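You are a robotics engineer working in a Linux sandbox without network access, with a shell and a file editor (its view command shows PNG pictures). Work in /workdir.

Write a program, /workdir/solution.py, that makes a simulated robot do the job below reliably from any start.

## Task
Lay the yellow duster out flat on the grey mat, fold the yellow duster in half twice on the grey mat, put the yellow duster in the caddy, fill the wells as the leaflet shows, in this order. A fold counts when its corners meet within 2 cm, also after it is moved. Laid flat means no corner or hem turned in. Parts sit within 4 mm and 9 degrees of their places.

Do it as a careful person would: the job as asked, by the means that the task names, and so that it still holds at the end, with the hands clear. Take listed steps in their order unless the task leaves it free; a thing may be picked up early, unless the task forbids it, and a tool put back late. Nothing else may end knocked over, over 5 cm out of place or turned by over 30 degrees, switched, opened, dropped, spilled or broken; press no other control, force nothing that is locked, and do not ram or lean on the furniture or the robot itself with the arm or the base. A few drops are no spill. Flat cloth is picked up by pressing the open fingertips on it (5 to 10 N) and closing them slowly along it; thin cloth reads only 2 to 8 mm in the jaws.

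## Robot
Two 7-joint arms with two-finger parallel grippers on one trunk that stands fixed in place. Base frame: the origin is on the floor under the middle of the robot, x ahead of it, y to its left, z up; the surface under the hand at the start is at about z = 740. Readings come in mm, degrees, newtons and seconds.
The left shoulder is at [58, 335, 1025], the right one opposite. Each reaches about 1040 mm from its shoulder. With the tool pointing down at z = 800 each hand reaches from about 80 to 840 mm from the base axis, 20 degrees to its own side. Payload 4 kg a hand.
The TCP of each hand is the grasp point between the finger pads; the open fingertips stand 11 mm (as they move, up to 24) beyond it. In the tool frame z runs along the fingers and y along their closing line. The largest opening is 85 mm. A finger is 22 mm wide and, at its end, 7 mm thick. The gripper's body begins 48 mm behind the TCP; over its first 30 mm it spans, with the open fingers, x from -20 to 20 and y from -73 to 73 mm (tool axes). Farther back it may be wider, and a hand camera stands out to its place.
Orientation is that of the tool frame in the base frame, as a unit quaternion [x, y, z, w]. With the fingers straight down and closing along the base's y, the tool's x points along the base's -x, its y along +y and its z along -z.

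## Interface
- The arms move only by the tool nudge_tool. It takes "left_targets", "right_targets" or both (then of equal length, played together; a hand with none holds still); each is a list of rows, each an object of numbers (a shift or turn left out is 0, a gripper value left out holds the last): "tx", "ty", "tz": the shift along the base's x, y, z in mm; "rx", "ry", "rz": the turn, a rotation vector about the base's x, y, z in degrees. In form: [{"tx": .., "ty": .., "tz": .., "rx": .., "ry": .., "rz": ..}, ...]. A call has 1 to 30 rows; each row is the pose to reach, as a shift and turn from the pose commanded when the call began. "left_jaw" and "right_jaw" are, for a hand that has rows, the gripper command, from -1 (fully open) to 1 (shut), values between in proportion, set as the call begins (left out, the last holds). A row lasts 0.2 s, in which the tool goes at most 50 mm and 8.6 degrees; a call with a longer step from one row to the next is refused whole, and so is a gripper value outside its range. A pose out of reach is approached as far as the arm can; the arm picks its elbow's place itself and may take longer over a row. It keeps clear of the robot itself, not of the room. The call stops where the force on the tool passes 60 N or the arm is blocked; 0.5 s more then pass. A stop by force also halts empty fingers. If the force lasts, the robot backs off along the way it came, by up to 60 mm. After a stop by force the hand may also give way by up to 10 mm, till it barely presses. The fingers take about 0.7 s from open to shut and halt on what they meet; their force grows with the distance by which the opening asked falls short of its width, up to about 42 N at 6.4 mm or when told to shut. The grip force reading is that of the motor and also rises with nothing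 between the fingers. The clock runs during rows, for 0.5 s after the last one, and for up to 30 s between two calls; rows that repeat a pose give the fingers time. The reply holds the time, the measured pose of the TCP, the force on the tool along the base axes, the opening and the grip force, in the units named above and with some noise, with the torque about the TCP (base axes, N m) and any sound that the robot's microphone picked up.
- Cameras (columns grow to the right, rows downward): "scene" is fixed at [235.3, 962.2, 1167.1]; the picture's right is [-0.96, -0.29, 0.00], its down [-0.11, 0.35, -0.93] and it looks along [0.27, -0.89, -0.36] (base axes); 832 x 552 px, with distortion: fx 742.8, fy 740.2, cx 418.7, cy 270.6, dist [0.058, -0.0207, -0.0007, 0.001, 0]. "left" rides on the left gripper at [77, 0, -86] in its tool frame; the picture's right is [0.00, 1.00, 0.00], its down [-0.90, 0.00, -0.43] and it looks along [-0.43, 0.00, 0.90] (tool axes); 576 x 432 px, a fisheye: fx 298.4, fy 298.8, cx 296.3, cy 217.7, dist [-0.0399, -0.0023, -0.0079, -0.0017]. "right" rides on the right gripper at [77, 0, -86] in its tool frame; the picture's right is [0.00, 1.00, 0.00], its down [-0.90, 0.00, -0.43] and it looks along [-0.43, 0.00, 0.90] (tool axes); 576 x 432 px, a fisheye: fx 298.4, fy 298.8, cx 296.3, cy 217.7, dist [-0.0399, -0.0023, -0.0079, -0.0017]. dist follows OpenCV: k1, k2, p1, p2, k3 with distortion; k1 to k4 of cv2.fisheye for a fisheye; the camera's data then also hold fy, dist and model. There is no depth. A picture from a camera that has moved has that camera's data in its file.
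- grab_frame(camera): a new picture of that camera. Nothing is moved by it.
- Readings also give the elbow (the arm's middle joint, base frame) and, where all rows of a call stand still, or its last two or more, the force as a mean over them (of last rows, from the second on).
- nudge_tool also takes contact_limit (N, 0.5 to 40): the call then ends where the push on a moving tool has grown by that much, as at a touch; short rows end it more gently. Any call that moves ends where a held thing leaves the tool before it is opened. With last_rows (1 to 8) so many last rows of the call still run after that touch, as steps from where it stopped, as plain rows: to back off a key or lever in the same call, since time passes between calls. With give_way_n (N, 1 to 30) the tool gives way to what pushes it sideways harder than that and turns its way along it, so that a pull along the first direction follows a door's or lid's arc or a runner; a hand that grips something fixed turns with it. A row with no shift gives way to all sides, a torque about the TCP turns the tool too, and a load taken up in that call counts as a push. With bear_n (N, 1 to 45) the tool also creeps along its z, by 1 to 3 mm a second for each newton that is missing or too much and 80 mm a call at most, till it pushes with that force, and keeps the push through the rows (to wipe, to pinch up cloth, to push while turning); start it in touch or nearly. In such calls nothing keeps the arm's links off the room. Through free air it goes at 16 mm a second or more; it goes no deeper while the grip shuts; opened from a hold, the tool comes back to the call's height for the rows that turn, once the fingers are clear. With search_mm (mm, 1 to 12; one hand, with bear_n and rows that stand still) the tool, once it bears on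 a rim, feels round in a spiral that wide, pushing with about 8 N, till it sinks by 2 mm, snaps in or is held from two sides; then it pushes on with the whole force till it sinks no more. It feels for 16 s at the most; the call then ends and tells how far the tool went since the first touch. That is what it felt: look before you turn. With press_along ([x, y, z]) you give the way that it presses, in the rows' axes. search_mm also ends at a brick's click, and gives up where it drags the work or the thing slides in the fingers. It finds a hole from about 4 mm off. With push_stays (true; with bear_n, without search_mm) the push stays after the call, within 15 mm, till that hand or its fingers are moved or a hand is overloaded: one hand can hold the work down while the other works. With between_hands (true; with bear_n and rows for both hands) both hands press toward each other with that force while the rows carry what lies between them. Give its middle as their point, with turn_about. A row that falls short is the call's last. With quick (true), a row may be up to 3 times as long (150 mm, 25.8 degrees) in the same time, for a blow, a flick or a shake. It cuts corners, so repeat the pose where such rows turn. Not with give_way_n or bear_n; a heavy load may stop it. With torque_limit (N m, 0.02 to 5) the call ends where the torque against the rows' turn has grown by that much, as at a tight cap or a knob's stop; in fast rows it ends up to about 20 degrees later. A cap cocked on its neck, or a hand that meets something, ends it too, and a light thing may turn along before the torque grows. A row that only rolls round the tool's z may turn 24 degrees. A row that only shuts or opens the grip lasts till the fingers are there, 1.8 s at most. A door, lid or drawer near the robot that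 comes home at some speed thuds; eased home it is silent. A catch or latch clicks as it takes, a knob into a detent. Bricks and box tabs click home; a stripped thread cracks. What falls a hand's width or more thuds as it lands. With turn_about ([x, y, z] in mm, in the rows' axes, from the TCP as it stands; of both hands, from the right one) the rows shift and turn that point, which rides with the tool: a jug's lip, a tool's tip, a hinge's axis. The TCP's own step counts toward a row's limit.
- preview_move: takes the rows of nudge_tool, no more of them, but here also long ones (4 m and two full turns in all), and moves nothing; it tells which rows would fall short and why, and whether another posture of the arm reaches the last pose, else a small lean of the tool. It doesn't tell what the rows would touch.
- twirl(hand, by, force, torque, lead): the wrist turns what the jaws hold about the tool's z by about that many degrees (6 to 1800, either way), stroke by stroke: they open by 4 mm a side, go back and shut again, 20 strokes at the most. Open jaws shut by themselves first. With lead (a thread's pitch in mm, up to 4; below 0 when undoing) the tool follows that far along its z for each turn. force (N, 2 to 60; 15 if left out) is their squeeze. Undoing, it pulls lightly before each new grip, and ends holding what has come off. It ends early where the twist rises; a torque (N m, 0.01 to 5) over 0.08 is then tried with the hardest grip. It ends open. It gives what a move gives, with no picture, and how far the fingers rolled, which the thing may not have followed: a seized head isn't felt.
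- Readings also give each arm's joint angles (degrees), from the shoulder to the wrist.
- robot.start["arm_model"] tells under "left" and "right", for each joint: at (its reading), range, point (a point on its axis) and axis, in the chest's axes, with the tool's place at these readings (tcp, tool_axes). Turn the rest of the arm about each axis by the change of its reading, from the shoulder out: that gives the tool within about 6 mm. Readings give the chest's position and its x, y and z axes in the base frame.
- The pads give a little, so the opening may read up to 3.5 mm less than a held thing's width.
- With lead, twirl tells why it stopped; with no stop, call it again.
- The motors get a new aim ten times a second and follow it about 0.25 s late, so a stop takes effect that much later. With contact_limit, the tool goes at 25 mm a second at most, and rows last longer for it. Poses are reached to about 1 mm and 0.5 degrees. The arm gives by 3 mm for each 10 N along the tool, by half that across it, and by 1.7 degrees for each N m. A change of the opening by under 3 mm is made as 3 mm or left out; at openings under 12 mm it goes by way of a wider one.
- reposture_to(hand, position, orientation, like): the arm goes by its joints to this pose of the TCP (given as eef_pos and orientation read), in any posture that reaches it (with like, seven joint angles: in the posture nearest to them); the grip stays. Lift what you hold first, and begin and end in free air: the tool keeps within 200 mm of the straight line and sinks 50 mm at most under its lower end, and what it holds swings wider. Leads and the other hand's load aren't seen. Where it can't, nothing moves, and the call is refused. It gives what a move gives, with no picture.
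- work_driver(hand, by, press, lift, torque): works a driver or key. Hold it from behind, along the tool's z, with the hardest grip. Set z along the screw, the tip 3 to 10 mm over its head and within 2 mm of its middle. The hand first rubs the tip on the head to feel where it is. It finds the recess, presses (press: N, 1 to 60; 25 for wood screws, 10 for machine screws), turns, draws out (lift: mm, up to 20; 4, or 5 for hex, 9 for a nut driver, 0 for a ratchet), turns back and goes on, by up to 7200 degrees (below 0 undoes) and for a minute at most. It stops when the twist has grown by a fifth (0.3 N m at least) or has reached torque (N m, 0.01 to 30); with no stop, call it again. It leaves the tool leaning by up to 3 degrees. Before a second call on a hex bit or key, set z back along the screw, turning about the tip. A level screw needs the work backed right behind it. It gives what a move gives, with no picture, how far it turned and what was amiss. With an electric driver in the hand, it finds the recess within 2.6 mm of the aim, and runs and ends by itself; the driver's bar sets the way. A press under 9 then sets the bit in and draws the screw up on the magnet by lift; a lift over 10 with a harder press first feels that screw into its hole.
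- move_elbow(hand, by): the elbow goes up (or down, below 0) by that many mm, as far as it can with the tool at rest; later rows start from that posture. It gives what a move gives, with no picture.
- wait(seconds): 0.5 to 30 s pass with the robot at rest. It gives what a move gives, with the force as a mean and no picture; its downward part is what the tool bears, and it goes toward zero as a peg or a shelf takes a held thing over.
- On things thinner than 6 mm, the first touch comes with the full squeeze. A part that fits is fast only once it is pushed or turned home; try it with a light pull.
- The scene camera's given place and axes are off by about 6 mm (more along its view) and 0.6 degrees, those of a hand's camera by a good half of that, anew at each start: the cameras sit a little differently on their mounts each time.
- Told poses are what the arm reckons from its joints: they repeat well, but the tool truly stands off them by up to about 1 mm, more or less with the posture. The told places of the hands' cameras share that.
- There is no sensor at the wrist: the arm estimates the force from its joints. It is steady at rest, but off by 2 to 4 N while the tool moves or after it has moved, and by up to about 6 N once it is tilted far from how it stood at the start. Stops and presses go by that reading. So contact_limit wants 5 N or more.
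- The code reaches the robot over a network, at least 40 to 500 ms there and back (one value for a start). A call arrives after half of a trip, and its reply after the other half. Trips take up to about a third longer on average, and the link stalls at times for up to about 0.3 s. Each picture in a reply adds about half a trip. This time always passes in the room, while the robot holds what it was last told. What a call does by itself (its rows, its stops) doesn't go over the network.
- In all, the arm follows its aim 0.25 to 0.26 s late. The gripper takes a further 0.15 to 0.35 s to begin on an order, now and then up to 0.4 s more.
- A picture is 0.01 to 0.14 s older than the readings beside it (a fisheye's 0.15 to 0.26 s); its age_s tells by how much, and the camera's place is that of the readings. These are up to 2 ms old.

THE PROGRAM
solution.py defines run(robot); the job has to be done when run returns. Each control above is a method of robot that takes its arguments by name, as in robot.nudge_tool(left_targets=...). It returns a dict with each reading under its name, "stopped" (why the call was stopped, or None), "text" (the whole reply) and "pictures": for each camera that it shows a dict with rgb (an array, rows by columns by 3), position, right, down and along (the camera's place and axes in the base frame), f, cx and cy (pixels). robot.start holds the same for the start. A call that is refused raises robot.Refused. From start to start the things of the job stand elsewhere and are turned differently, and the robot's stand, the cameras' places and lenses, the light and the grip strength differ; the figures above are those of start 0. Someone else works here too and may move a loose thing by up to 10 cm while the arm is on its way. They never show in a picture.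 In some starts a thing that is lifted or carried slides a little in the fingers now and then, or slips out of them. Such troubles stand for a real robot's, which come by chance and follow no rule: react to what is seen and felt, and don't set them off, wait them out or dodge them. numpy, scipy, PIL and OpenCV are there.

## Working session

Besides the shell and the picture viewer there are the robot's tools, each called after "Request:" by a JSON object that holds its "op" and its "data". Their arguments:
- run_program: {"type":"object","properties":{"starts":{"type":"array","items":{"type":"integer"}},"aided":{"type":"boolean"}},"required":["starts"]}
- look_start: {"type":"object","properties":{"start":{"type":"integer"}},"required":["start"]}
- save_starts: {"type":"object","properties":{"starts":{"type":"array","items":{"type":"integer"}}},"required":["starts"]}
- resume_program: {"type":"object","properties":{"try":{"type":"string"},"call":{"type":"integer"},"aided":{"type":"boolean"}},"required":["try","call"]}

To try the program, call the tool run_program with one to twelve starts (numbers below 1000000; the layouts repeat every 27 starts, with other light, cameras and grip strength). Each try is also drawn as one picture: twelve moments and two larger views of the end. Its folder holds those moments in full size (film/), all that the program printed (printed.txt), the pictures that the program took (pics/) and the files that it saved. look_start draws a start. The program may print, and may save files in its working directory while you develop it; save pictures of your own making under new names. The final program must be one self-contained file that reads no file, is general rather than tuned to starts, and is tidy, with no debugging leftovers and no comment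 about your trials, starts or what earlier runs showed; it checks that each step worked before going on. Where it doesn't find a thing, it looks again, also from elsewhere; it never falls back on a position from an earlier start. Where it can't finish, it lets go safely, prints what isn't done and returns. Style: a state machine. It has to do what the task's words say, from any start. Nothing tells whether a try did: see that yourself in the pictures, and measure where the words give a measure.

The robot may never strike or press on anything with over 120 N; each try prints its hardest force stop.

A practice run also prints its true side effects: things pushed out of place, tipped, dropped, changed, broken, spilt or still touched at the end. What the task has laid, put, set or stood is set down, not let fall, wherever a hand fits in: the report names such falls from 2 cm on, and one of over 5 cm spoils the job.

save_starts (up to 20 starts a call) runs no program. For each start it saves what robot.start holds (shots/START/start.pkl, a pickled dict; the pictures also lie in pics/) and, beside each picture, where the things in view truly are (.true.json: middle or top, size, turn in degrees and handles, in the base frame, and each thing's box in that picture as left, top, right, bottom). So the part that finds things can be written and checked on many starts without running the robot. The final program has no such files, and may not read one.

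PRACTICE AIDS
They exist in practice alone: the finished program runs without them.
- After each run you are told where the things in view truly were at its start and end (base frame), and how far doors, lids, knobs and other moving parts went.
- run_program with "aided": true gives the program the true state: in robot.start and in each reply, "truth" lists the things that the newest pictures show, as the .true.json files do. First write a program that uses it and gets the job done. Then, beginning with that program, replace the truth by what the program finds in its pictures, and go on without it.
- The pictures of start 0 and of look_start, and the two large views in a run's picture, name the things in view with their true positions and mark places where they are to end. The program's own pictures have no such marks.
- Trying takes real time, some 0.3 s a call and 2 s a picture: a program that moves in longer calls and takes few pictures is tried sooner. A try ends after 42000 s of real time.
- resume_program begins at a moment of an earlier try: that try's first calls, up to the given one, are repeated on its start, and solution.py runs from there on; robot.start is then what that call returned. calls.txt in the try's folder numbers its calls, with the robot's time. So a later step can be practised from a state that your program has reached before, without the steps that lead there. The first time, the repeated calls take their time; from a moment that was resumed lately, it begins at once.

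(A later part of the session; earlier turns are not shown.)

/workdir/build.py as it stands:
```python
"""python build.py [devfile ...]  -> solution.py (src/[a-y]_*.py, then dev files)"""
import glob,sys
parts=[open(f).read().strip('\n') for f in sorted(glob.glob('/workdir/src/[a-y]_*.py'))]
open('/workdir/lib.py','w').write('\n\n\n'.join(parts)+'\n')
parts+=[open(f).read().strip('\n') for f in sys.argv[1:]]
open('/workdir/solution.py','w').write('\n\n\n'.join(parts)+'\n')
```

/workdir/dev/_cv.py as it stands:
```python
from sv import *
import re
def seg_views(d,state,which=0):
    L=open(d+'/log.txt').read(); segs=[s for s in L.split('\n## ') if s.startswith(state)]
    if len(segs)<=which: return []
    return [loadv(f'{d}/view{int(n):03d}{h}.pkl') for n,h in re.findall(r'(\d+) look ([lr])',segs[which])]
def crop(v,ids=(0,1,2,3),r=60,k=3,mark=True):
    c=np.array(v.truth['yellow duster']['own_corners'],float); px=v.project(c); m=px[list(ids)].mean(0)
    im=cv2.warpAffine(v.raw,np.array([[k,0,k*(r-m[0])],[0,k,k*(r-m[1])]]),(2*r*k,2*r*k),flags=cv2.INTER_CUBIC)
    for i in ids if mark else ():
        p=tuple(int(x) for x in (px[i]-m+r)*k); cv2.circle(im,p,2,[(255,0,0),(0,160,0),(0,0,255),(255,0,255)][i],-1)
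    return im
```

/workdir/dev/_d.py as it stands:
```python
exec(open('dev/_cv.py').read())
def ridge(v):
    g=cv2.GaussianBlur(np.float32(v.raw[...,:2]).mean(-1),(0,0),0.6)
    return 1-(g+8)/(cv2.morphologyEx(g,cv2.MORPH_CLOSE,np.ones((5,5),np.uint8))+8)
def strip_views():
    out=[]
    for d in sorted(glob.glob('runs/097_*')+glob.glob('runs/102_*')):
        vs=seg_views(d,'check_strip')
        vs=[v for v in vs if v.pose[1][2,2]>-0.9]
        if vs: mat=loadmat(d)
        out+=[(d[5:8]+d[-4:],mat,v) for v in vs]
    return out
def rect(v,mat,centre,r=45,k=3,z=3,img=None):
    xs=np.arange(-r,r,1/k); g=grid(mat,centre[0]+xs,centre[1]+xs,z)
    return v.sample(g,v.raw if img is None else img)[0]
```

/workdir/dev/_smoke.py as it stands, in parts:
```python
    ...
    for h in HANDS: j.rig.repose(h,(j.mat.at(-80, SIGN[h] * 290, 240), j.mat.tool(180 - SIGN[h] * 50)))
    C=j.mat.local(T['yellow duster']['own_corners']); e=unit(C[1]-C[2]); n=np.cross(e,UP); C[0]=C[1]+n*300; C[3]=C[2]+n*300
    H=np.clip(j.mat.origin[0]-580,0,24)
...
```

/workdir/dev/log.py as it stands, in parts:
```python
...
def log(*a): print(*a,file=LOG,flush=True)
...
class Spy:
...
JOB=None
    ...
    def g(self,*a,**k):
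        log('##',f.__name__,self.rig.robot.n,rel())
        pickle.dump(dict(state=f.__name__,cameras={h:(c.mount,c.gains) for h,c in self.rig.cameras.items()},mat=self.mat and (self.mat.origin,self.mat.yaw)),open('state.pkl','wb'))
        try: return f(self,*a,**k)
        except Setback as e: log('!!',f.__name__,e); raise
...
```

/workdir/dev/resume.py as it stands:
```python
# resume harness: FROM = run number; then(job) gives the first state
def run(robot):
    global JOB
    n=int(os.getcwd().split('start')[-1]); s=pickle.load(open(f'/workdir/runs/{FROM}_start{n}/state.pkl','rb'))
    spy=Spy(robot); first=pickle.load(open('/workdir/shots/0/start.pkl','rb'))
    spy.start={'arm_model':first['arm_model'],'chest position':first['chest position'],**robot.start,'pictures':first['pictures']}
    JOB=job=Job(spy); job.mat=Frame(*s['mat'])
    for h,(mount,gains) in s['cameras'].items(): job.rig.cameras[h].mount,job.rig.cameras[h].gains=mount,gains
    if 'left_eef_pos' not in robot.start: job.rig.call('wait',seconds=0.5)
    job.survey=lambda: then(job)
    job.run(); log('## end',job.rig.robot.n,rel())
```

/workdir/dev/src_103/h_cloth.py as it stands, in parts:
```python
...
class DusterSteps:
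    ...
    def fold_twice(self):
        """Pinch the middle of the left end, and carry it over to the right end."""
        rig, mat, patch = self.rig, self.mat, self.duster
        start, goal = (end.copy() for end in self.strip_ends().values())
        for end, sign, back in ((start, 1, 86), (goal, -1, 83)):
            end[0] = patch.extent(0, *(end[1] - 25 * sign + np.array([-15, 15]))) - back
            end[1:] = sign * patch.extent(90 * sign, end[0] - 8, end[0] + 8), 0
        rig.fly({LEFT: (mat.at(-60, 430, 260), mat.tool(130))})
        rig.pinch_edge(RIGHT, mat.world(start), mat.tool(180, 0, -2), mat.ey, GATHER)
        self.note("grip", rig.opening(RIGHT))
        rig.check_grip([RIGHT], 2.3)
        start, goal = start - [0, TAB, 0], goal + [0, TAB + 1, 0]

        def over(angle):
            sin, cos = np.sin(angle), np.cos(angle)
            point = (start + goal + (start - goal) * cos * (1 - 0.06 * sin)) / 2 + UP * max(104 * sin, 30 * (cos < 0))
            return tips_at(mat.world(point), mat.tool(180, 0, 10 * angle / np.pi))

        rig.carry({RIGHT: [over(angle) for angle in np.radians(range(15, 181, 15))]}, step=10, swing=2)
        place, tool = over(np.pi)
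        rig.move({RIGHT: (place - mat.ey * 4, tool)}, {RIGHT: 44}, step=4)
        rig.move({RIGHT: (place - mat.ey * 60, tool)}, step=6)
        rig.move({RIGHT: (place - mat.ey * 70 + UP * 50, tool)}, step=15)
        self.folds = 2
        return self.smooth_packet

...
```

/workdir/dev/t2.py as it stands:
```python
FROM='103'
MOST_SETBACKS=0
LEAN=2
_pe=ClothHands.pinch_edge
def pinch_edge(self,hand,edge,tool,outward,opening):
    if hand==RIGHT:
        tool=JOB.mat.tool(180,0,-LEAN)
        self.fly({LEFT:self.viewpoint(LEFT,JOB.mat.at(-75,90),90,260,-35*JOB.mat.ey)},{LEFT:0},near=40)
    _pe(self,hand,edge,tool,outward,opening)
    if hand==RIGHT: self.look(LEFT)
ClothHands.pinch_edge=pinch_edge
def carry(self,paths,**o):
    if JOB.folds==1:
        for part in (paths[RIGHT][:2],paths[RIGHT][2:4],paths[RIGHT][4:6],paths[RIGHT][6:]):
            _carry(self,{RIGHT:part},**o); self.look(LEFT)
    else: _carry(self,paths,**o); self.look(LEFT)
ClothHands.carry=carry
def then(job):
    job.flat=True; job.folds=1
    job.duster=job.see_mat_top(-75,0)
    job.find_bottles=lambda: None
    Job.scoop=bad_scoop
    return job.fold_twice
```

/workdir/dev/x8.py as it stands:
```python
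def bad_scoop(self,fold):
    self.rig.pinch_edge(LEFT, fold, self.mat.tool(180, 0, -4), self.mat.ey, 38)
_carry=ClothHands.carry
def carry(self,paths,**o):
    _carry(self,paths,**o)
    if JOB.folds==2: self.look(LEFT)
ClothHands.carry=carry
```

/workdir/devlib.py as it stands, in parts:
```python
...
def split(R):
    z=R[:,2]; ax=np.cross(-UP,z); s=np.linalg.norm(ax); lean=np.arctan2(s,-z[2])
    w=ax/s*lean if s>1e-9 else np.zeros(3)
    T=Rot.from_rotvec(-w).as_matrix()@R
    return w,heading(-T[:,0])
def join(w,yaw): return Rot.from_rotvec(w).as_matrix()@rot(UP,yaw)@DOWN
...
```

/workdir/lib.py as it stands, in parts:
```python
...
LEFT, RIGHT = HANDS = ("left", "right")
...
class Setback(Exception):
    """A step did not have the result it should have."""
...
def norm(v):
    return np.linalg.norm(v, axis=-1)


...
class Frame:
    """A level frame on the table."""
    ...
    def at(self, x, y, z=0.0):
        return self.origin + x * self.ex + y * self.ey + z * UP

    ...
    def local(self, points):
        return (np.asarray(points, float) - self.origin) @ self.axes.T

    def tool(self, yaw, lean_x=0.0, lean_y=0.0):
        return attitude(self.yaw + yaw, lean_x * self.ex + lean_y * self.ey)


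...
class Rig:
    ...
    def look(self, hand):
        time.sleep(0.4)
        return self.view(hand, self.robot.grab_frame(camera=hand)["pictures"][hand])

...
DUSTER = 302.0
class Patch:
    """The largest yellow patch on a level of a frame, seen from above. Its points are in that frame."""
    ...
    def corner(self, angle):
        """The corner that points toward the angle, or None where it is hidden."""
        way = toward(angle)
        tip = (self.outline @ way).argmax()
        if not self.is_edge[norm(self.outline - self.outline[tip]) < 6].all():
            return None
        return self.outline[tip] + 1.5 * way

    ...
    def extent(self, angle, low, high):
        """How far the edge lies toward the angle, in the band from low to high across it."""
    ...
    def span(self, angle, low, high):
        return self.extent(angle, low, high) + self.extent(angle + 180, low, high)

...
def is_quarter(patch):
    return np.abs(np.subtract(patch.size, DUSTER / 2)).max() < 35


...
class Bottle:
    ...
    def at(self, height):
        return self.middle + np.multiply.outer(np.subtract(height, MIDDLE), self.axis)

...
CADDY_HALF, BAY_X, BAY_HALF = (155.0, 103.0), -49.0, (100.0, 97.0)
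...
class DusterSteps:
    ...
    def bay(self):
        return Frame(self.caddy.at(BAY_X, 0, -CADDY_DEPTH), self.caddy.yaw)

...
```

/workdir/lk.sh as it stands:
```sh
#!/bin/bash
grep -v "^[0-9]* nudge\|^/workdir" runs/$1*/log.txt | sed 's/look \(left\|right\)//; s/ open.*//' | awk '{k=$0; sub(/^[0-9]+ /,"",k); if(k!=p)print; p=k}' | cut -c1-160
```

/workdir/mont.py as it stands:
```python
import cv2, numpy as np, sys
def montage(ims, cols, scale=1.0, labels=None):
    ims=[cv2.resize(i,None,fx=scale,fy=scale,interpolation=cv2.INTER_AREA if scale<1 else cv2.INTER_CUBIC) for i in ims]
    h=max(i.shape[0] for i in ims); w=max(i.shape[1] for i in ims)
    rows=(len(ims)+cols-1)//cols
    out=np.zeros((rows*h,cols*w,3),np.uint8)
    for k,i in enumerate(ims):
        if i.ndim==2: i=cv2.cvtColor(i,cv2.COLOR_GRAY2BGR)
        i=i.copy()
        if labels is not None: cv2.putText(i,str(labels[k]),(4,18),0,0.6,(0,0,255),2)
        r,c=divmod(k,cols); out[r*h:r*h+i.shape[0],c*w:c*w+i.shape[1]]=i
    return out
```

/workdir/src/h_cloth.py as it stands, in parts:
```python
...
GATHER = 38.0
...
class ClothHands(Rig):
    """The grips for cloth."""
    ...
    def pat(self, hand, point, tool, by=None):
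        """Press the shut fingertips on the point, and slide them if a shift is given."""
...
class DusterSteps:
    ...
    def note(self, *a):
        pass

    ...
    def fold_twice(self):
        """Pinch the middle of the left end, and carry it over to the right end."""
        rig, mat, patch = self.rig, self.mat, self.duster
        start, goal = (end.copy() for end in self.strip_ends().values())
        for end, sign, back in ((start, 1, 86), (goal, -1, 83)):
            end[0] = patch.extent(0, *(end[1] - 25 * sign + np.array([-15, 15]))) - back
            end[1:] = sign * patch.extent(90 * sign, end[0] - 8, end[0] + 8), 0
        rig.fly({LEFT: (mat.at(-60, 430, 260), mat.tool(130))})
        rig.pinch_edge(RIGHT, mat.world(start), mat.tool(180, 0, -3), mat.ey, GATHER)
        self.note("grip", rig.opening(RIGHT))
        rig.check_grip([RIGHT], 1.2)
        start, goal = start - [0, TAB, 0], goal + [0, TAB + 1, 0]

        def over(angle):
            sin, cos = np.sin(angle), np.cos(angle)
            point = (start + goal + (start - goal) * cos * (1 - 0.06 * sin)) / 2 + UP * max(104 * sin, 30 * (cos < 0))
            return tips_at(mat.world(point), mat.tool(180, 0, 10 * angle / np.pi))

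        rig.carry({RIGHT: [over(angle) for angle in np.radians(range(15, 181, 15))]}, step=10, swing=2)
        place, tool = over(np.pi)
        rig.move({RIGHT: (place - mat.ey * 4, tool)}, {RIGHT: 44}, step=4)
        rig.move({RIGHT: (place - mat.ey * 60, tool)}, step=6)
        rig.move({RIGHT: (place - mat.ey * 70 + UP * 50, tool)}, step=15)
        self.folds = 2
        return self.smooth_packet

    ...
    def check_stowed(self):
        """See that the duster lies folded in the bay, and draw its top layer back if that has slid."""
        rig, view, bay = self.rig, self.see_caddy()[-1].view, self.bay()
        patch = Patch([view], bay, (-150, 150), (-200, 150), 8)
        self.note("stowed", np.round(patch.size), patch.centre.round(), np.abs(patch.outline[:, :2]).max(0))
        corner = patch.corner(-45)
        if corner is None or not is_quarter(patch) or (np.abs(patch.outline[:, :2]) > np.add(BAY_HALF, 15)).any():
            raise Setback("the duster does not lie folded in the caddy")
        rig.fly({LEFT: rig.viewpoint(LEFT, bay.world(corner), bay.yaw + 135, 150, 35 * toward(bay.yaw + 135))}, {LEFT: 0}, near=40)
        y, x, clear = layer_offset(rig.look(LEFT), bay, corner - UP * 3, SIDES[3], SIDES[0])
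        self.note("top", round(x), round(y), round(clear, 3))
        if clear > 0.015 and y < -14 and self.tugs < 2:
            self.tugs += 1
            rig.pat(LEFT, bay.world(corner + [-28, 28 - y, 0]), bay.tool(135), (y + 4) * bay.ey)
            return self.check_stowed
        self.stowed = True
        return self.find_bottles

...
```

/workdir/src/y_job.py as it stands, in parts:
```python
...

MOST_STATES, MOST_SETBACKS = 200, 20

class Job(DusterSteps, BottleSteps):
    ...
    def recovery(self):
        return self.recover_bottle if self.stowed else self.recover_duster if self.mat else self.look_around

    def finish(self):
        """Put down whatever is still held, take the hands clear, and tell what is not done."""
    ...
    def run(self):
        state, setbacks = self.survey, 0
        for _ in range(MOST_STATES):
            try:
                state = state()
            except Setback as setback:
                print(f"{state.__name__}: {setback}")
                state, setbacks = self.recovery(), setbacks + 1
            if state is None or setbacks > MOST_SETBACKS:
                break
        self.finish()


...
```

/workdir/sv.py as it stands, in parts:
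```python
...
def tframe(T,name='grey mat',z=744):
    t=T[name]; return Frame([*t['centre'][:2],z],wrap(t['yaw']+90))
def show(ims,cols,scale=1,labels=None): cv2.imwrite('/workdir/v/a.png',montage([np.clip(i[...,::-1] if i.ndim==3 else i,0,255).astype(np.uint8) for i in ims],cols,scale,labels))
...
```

Request:
{"op": "resume_program", "data": {"try": "103_start401", "call": 113, "aided": true}}

```text
start 401: the program ran to its end; ended at 269 s after 16 calls; force stops 0; side effects: none; picture: runs/105_start401/film.png
truly, at the start (base frame, mm): yellow duster middle [632.0, -336.0, 740.0], its own corners [[802.0, -477.0, 741.0], [772.0, -176.0, 742.0], [470.0, -201.0, 741.0], [502.0, -495.0, 728.0]], 100% lying open; grey mat top [445.0, 0.0, 744.0], turned -89.0 degrees; caddy top [367.0, 320.0, 746.0], turned -94.0 degrees; caddy middle [416.0, 316.0, 755.0], turned -94.0 degrees; silver paint bottle middle [545.0, 493.0, 783.0], turned 55.0 degrees; gold paint bottle middle [580.0, 569.0, 783.0], turned 25.0 degrees; black paint bottle middle [492.0, 583.0, 783.0], turned 63.0 degrees; white glue bottle middle [335.0, 591.0, 792.0], turned -34.0 degrees; red paint dauber middle [499.0, 516.0, 776.0], turned -180.0 degrees; blue paint dauber middle [430.0, 622.0, 751.0], turned 176.0 degrees; green paint dauber middle [397.0, 551.0, 776.0], turned 179.0 degrees; orange paint dauber middle [272.0, 530.0, 770.0], turned -174.0 degrees; grey mat middle [445.0, 0.0, 742.0], turned -89.0 degrees; bottle board middle [438.0, 525.0, 743.0], turned -95.0 degrees; caddy leaflet middle [766.0, 309.0, 873.0], turned -94.0 degrees
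truly, at the end (base frame, mm): yellow duster middle [373.0, -6.0, 746.0], its own corners [[441.0, -163.0, 745.0], [443.0, 137.0, 749.0], [441.0, 146.0, 745.0], [444.0, -152.0, 746.0]], 52% lying open; grey mat top [445.0, 0.0, 744.0], turned -89.0 degrees; caddy top [367.0, 320.0, 746.0], turned -94.0 degrees; caddy middle [416.0, 316.0, 755.0], turned -94.0 degrees; silver paint bottle middle [545.0, 493.0, 783.0], turned 55.0 degrees; gold paint bottle middle [580.0, 569.0, 783.0], turned 25.0 degrees; black paint bottle middle [492.0, 583.0, 783.0], turned 63.0 degrees; white glue bottle middle [335.0, 591.0, 792.0], turned -34.0 degrees; red paint dauber middle [499.0, 516.0, 776.0], turned -180.0 degrees; blue paint dauber middle [430.0, 622.0, 751.0], turned 176.0 degrees; green paint dauber middle [397.0, 551.0, 776.0], turned 179.0 degrees; orange paint dauber middle [272.0, 530.0, 770.0], turned -174.0 degrees; bottle board middle [438.0, 525.0, 743.0], turned -95.0 degrees; grey mat middle [445.0, 0.0, 742.0], turned -89.0 degrees; caddy leaflet middle [766.0, 309.0, 873.0], turned -94.0 degrees
fold_twice: reposture_to was refused: it found no way there; nothing moved
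Not done: fold it twice; put it in the caddy; put the silver paint in its well; put the gold paint in its well; put the black paint in its well; put the glue in its well; put the red dauber in its well; put the blue dauber in its well; put the green dauber in its well; put the orange dauber in its well
```

```bash
cd /workdir && sed -i 's/self.viewpoint(LEFT,JOB.mat.at(-75,90),90,260,-35\*JOB.mat.ey)/self.viewpoint(LEFT,JOB.mat.at(-60,110),270,400,-35*JOB.mat.ey)/' dev/t2.py && python build.py dev/log.py dev/resume.py dev/x8.py dev/t2.py
```

```text
(no output)
```

Request:
{"op": "resume_program", "data": {"try": "103_start401", "call": 113, "aided": true}}

```text
start 401: the program ran to its end; ended at 434 s after 101 calls; force stops 0; side effects: none; picture: runs/106_start401/film.png
truly, at the start (base frame, mm): yellow duster middle [632.0, -336.0, 740.0], its own corners [[802.0, -477.0, 741.0], [772.0, -176.0, 742.0], [470.0, -201.0, 741.0], [502.0, -495.0, 728.0]], 100% lying open; grey mat top [445.0, 0.0, 744.0], turned -89.0 degrees; caddy top [367.0, 320.0, 746.0], turned -94.0 degrees; caddy middle [416.0, 316.0, 755.0], turned -94.0 degrees; silver paint bottle middle [545.0, 493.0, 783.0], turned 55.0 degrees; gold paint bottle middle [580.0, 569.0, 783.0], turned 25.0 degrees; black paint bottle middle [492.0, 583.0, 783.0], turned 63.0 degrees; white glue bottle middle [335.0, 591.0, 792.0], turned -34.0 degrees; red paint dauber middle [499.0, 516.0, 776.0], turned -180.0 degrees; blue paint dauber middle [430.0, 622.0, 751.0], turned 176.0 degrees; green paint dauber middle [397.0, 551.0, 776.0], turned 179.0 degrees; orange paint dauber middle [272.0, 530.0, 770.0], turned -174.0 degrees; grey mat middle [445.0, 0.0, 742.0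], turned -89.0 degrees; bottle board middle [438.0, 525.0, 743.0], turned -95.0 degrees; caddy leaflet middle [766.0, 309.0, 873.0], turned -94.0 degrees
truly, at the end (base frame, mm): yellow duster middle [369.0, 322.0, 751.0], its own corners [[448.0, 252.0, 747.0], [430.0, 235.0, 747.0], [433.0, 241.0, 755.0], [441.0, 270.0, 747.0]], 26% lying open; grey mat top [445.0, 0.0, 744.0], turned -89.0 degrees; caddy top [367.0, 320.0, 746.0], turned -94.0 degrees; caddy middle [416.0, 316.0, 755.0], turned -94.0 degrees; silver paint bottle middle [545.0, 493.0, 783.0], turned 55.0 degrees; gold paint bottle middle [580.0, 569.0, 783.0], turned 25.0 degrees; black paint bottle middle [492.0, 583.0, 783.0], turned 63.0 degrees; white glue bottle middle [335.0, 591.0, 792.0], turned -34.0 degrees; red paint dauber middle [499.0, 516.0, 776.0], turned -180.0 degrees; blue paint dauber middle [430.0, 622.0, 751.0], turned 176.0 degrees; green paint dauber middle [397.0, 551.0, 776.0], turned 179.0 degrees; orange paint dauber middle [272.0, 530.0, 770.0], turned -174.0 degrees; bottle board middle [438.0, 525.0, 743.0], turned -95.0 degrees; grey mat middle [445.0, 0.0, 742.0], turned -89.0 degrees; caddy leaflet middle [766.0, 309.0, 873.0], turned -94.0 degrees
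Not done: put the silver paint in its well; put the gold paint in its well; put the black paint in its well; put the glue in its well; put the red dauber in its well; put the blue dauber in its well; put the green dauber in its well; put the orange dauber in its well
```

```bash
cd /workdir; ./lk.sh 106 | head -50; python - <<'E'
from sv import *
exec(open('dev/_d.py').read())
d='runs/106_start401'
vs=seg_views(d,'fold_twice')+[seg_views(d,'check_stowed',k)[-1] for k in range(3) if seg_views(d,'check_stowed',k)]
show([v.raw for v in vs],4,0.65)
E
```

```text
3  [[-6, -163, 1], [0, 137, 5], [-2, 146, 1], [-3, -152, 2]] top 25
## fold_twice 7 [[-6, -163, 1], [0, 137, 5], [-2, 146, 1], [-3, -152, 2]] top 25
20  [[7, -154, 1], [-24, 144, 1], [-15, 146, 1], [-3, -153, 1]] top 31
#> grip 3.7
22  [[7, -154, 1], [-45, 129, 29], [-43, 127, 18], [-3, -153, 1]] top 79
24  [[7, -154, 1], [-57, 94, 71], [-58, 95, 63], [-3, -153, 1]] top 118
26  [[7, -154, 1], [-60, 42, 85], [-62, 41, 77], [-3, -153, 1]] top 132
28  [[8, -155, 1], [-42, -71, 23], [-42, -71, 10], [-3, -153, 1]] top 61
## smooth_packet 31 [[8, -155, 1], [-4, -165, 1], [-5, -161, 10], [-3, -153, 1]] top 24
34  [[8, -155, 1], [-4, -165, 1], [-5, -161, 10], [-3, -153, 1]] top 24
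#> packet [159. 153.] -1
41  [[8, -155, 1], [-4, -165, 1], [-5, -161, 9], [-3, -153, 1]] top 24
## patted [[8, -155, 1], [-4, -165, 1], [-5, -161, 9], [-3, -153, 1]] top 24
## stow 47 [[8, -155, 2], [-5, -168, 1], [-6, -166, 11], [-3, -153, 1]] top 23
50  [[8, -155, 2], [-5, -168, 1], [-6, -166, 11], [-3, -153, 1]] top 23
#> packet [159. 154.] -1
52  [[8, -155, 2], [-5, -168, 1], [-6, -166, 11], [-3, -153, 1]] top 23
68  [[10, -133, 1], [-1, -133, 2], [6, -111, 11], [1, -120, 1]] top 57
70  [[1, 184, 0], [-12, 180, 4], [-4, 192, 31], [-8, 192, 8]] top 64
72  [[8, 258, 4], [-4, 257, 4], [5, 280, 12], [0, 271, 3]] top 42
## check_stowed 74 [[8, 258, 4], [-4, 257, 4], [5, 279, 12], [0, 271, 3]] top 34
76  [[8, 258, 4], [-4, 257, 4], [5, 279, 12], [0, 271, 3]] top 34
#> stowed [152. 163.] [ 0. 14.  8.] [ 85. 104.]
78  [[8, 258, 4], [-4, 257, 4], [5, 279, 12], [0, 271, 3]] top 34
#> top -35 -44 0.02
## check_stowed 84 [[7, 253, 3], [-10, 239, 3], [-5, 246, 10], [0, 270, 3]] top 30
86  [[7, 253, 3], [-10, 239, 3], [-5, 246, 10], [0, 270, 3]] top 30
#> stowed [157. 159.] [4. 3. 8.] [84. 84.]
88  [[7, 253, 3], [-10, 239, 3], [-5, 246, 10], [0, 270, 3]] top 30
#> top 14 -15 0.02
## check_stowed 95 [[7, 252, 3], [-11, 235, 3], [-8, 241, 11], [0, 270, 3]] top 30
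97  [[7, 252, 3], [-11, 235, 3], [-8, 241, 11], [0, 270, 3]] top 30
#> stowed [157. 163.] [4. 1. 8.] [84. 84.]
99  [[7, 252, 3], [-11, 235, 3], [-8, 241, 11], [0, 270, 3]] top 30
#> top 15 -16 0.015
## finish 99 [[7, 252, 3], [-11, 235, 3], [-8, 241, 11], [0, 270, 3]] top 30
## end 101 [[7, 252, 3], [-11, 235, 3], [-8, 241, 11], [0, 270, 3]] top 30
```

View /workdir/v/a.png

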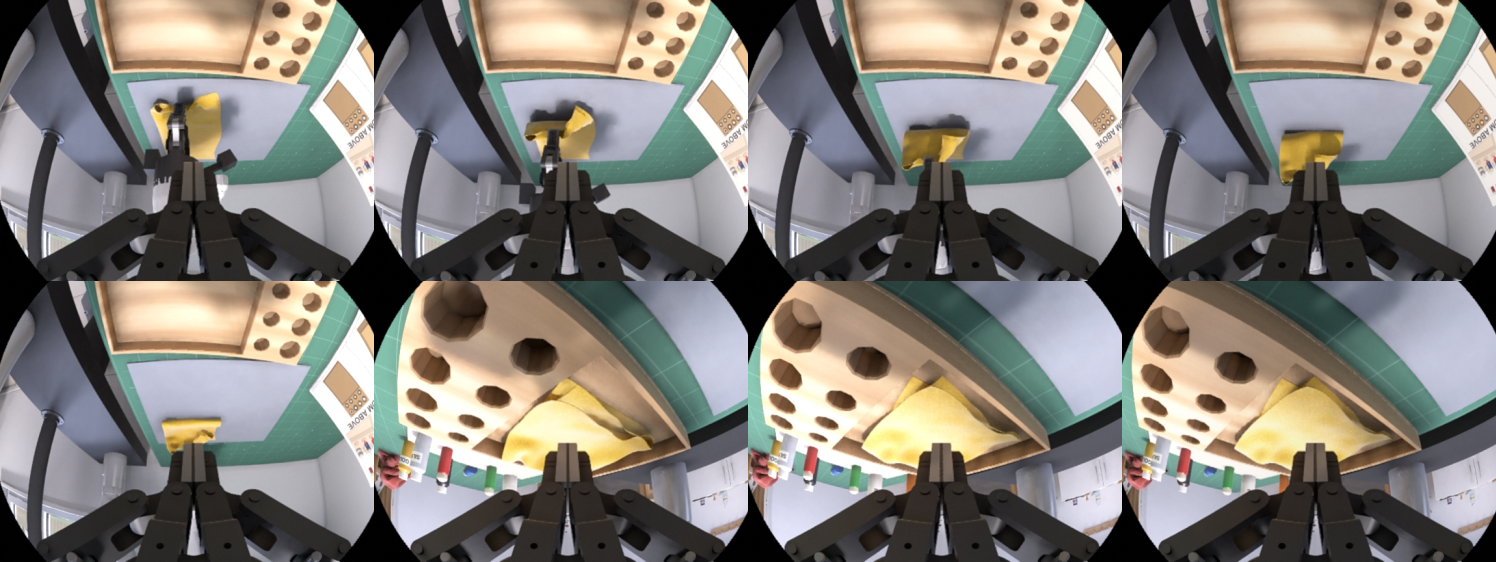

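```bash
cd /workdir && python - <<'E'
import re,numpy as np,glob
def arr(l):
    m=re.search(r'(\[\[.*\]\]) top',l); return np.array(eval(m[1])) if m else None
for d in ['runs/103_start%d'%s for s in (399,402,405,408)]+sorted(glob.glob('runs/102_*')):
    L=open(d+'/log.txt').read()
    if '## stow' not in L: continue
    seg=L[L.index('## stow'):]; seg=seg[:seg.index('## check_stowed')+120]; out=[]; last=None
    for l in seg.split('\n'):
        c=arr(l)
        if c is not None and (last is None or np.abs(c-last).max()>1): out.append('%3d,%3d %3d,%3d %3d,%3d'%tuple((c-c[3])[:3,:2].ravel())); last=c
    w=re.findall(r' w([0-9.]+) g(\d+)',seg); w=[x for x in w if float(x[0])<9 and int(x[1])>2][:1]
    print(d[-3:],w,' | '.join(out))
E
python - <<'E'
from sv import *
exec(open('dev/_d.py').read())
ims=[]
for d,st,k,i in [('runs/106_start401','check_stowed',k,-1) for k in range(3)]:
    v=seg_views(d,st,k)[i]; ims.append(crop(v,r=90,k=2))
for s in (392,):
    d=f'runs/102_start{s}'; vs=seg_views(d,'stow'); ims+=[v.raw[36:396,108:468] for v in vs[-5:]]
show(ims,4,1)
E
```

```text
399 [('0.0', '18')]   1, -9  -4,-16   0,-12 |   3, -7  -2, -5   2,  1 |   5, -7   0, -4   3, -7 |   4, -5   0, -2   4,  3
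402 [('0.0', '33')]   3,  0  -2,-10   1,-12 |   2, -2  -3, -2   0,  0 |   2, -1  -3, -1  -1, -3 |   3, -1  -1,  0   1,  0 |   3, -1  -1,  0   1,  0
405 [('0.0', '32')]   4, -4  -1,-18   2,-17 |   4, -4   3,  0   7,  7 |   4, -3   4, -1   8, -3 |   5, -2   6,  2   9,  7
408 [('0.0', '24')] -10, -7  -5,-13  -2,-14 |  -9, -8  -6, -2  -1,  0 |  -9, -8  -5, -3   0, -4 |  -9, -7  -5, -1   2,  2 |  -8, -7  -5, -2   2,  0
387 [('0.0', '20')]   2,-10   1, -8  -1, -2 |   3, -7   2, -2   0,  3
388 [('0.0', '32')]   2,-18  -5,-12  -1,  2 |   5,-10   1, -5   4,  6
389 [('0.0', '24')]   0,-13   1,-14  -2,-11 |   3, -9   4, -4   0,  1
390 [('0.0', '29')]   4,-14   2,-18   5, -7 |   4,-10   2, -7   6,  4
391 [('0.0', '23')]   7,-12   0,-18   1, -6 |   6, -6   2, -7   2,  5
392 [('0.0', '32')]   8, -3  -3, -8   0,  5 |  10, -3   4, -2  21, 27
393 [('0.0', '33')]   3, -9   2,-10   1, -6 |   4, -6   2, -1   1,  3
394 [('0.0', '27')]   9, -4   3, -8   5, -2 |   9, -4   4,  0   6,  8
396 [('0.0', '34')]   4, -5   0,  0  -4,  1 |   6, -3   2,  4  -2,  3
397 [('0.0', '17')]   2,-11   1,-14   0,-10 |   3, -8   1, -3   0,  0
398 [('0.0', '26')]  12, -3  -4,-14   0, -2 |  12, -4  -1, -7   3,  4
```

View /workdir/v/a.png

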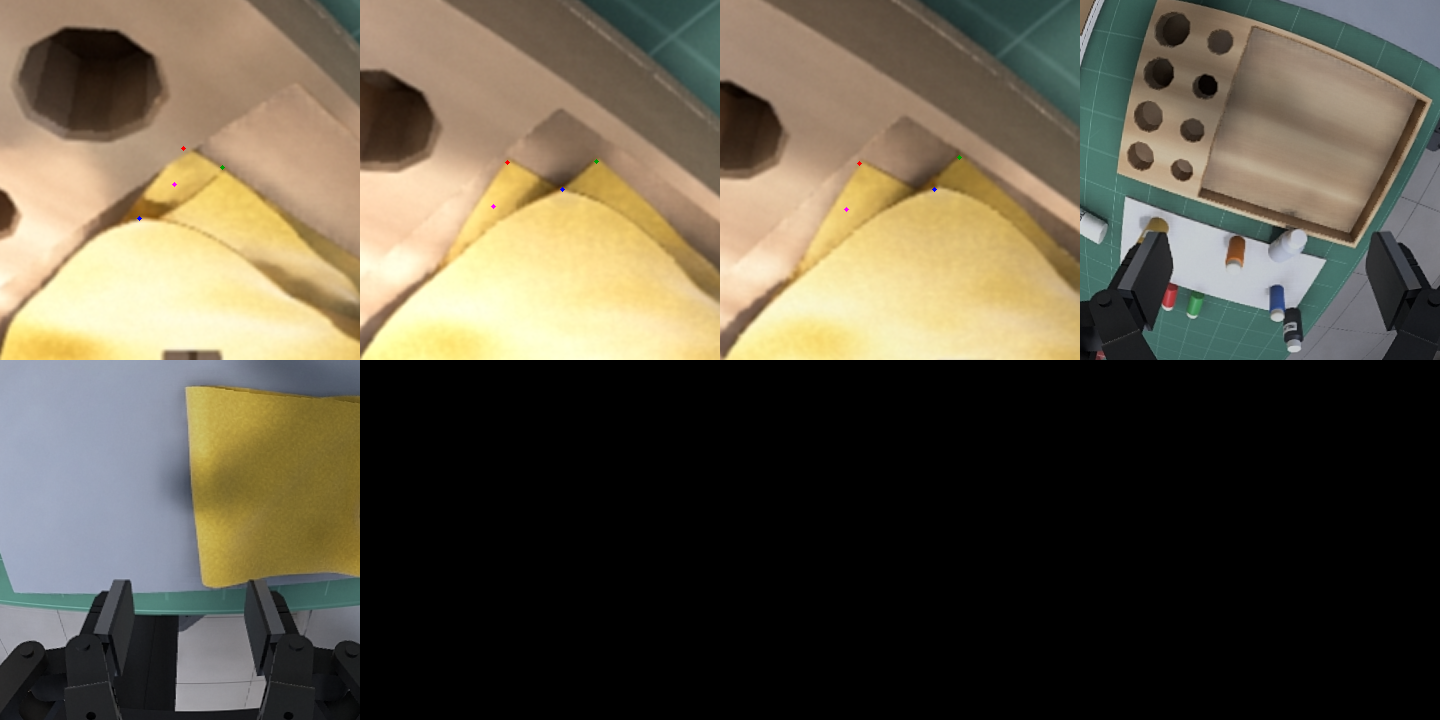

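```bash
cd /workdir && python - <<'E'
from sv import *
exec(open('dev/_d.py').read())
rows=[];ims=[];lab=[]
for d in sorted(glob.glob('runs/102_*')+glob.glob('runs/103_*')+glob.glob('runs/106_*')):
  for k in range(3 if '106' in d else 1):
    vs=seg_views(d,'check_stowed',k)
    if not vs: continue
    v=vs[0]; cad=tframe(v.truth,'caddy',770); bay=Frame(cad.at(-49,0,-24),cad.yaw)
    try: p=Patch([v],bay,(-150,150),(-200,150),8); hem=p.extent(0,-40,40)
    except Setback as e: print(d,e); continue
    c=bay.local(v.truth['yellow duster']['own_corners']); off=c[2,1]-c[[0,1,3],1].min(); gap=norm(c[:,None]-c).max()
    rows.append((round(off),d[5:8]+d[-4:],round(gap),np.round(p.size),[round(p.span(90,hem-b,hem-a)) for a,b in ((8,35),(35,70),(70,130))],round(p.area/151**2,2),np.abs(p.outline[:,1]).max()))
    if d.startswith('runs/102'): ims.append(rect(v,bay,(0,0),r=115,k=1.3,z=8)[::-1,::-1]); lab.append(d[-3:])
for r in sorted(rows,key=lambda r:r[0]): print(*r)
show(ims,6,0.8,lab)
E
```

```text
1 103t402 9 [159. 151.] [149, 148, 146] 0.95 88.0
5 103t408 12 [163. 154.] [151, 152, 147] 0.99 96.0
6 102t396 13 [151. 154.] [150, 150, 149] 0.95 87.0
6 106t401 37 [158. 163.] [160, 144, 145] 0.95 84.0
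7 103t399 15 [152. 152.] [150, 148, 146] 0.95 83.0
7 106t401 33 [157. 159.] [157, 146, 145] 0.95 84.0
8 102t397 15 [150. 155.] [152, 150, 147] 0.94 89.0
8 103t405 14 [152. 158.] [149, 150, 142] 0.95 96.0
9 102t393 14 [151. 153.] [150, 148, 147] 0.94 86.0
10 102t387 14 [152. 159.] [152, 154, 152] 0.96 95.0
10 102t389 14 [151. 156.] [152, 150, 149] 0.96 85.0
11 102t398 14 [156. 158.] [153, 153, 148] 0.96 87.0
12 102t391 17 [150. 157.] [152, 150, 148] 0.95 85.0
12 102t394 16 [150. 155.] [149, 148, 148] 0.94 88.0
14 102t390 16 [151. 156.] [151, 150, 149] 0.95 92.0
16 102t388 18 [150. 159.] [154, 152, 151] 0.95 84.0
18 103t410 22 [156. 152.] [152, 145, 137] 0.92 105.0
23 106t401 25 [152. 163.] [161, 158, 148] 0.96 104.0
26 103t400 28 [152. 164.] [161, 152, 145] 0.95 96.0
28 103t403 29 [153. 165.] [162, 154, 145] 0.96 96.0
30 103t409 31 [152. 163.] [162, 152, 146] 0.95 90.0
31 102t392 35 [155. 159.] [158, 150, 150] 0.96 90.0
36 103t406 40 [159. 169.] [167, 159, 155] 1.01 86.0
51 103t404 62 [163. 182.] [181, 177, 159] 1.06 99.0
53 103t407 60 [165. 175.] [173, 168, 154] 1.02 92.0
```

View /workdir/v/a.png

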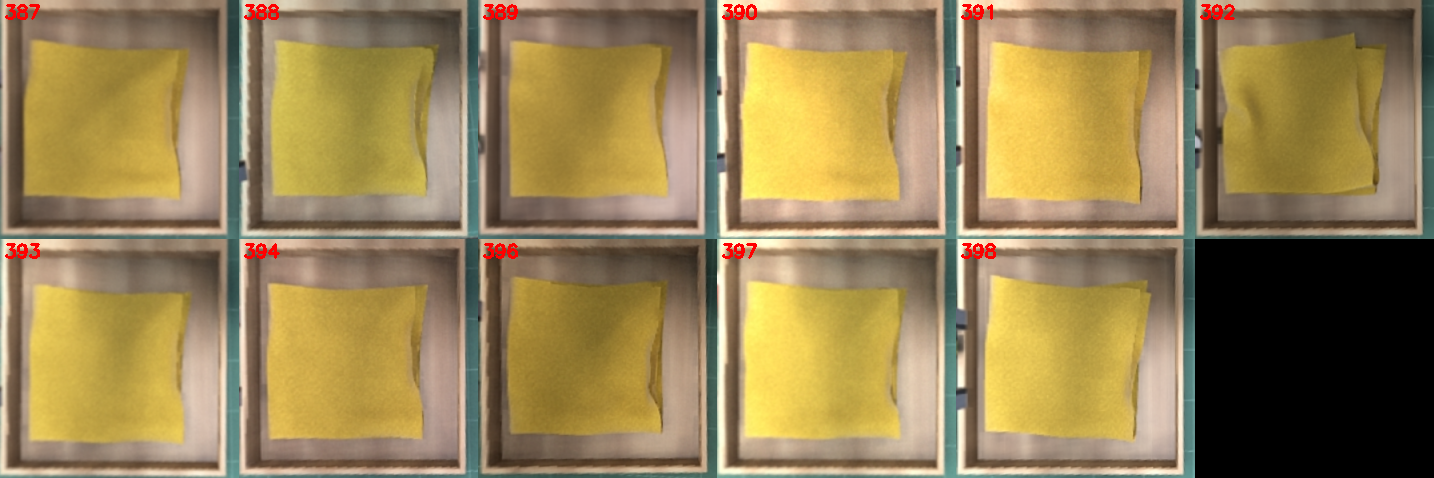

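```bash
cd /workdir && cat > dev/ed.py <<'E'
def sub(p,pairs):
    s=open(p).read()
    for a,b in pairs:
        assert s.count(a)==1,(p,a,s.count(a))
        s=s.replace(a,b)
    open(p,'w').write(s)
def between(p,a,b):
    s=open(p).read(); i=s.index(a); return s[i:s.index(b,i)]
E
python - <<'E'
exec(open('dev/ed.py').read())
p='src/h_cloth.py'
sub(p,[('mat.tool(180, 0, -3), mat.ey, GATHER)','mat.tool(180, 0, -2), mat.ey, GATHER)'),
(between(p,'        corner = patch.corner(-45)\n        if corner is None or not is_quarter','        self.stowed = True'),
'''        if not is_quarter(patch) or (np.abs(patch.outline[:, :2]) > np.add(BAY_HALF, 15)).any():
            raise Setback("the duster does not lie folded in the caddy")
        hem = patch.extent(0, -40, 40)
        slid = 2 * (patch.span(90, hem - 35, hem - 8) - DUSTER / 2 + 2)
        self.note("slid", round(slid))
        if slid > 16 and not self.tugs:
            self.tugs = 1
            point = bay.at(hem - 25, slid + 30 - patch.extent(270, hem - 35, hem - 8), 8)
            rig.pat(LEFT, point, bay.tool(135), -min(slid + 2, 40) * (bay.ey + 0.3 * bay.ex))
            return self.check_stowed
'''),
('"""See that the duster lies folded in the bay, and draw its top layer back if that has slid."""','"""See that the duster lies folded in the bay. If its top layer has slid, it looks longer: then draw that back."""')])
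p='src/y_job.py'
sub(p,[('MOST_STATES, MOST_SETBACKS = 200, 20','MOST_STATES, MOST_SETBACKS, MOST_REPEATS = 200, 20, 4'),
(between(p,'        state, setbacks = self.survey, 0','        self.finish()'),'''        state, setbacks = self.survey, []
        for _ in range(MOST_STATES):
            try:
                state = state()
            except Setback as setback:
                setbacks.append(f"{state.__name__}: {setback}")
                print(setbacks[-1])
                hopeless = len(setbacks) > MOST_SETBACKS or setbacks.count(setbacks[-1]) > MOST_REPEATS
                state = None if hopeless else self.recovery()
            if state is None:
                break
''')])
E
cat > dev/x8.py <<'E'
_carry=ClothHands.carry
def carry(self,paths,**o):
    _carry(self,paths,**o)
    if JOB.folds==2: self.look(LEFT)
ClothHands.carry=carry
E
python build.py && python -c "exec(open('dev/_smoke.py').read())" 2>&1 | cut -c1-300 | sed 's/check_stowed!the duster does not lie folded in the caddy//; s/Not done.*//' | grep -v '^[0-9]* *$' | head; python build.py dev/log.py dev/x8.py
```

```text
16 check_flat:-2 ('right', [674.0, 124.0, 880.0], [41.0, 70.0, -0.0, 18.0, 10.0, 82.0, -43.0]) 
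21 check_flat:-1 ('right', [723.0, 25.0, 880.0], [31.0, 69.0, -0.0, 19.0, 5.0, 83.0, -30.0]) 
22 check_flat:-3 ('right', [722.0, 33.0, 880.0], [31.0, 70.0, 0.0, 17.0, 5.0, 84.0, -27.0]) 
```

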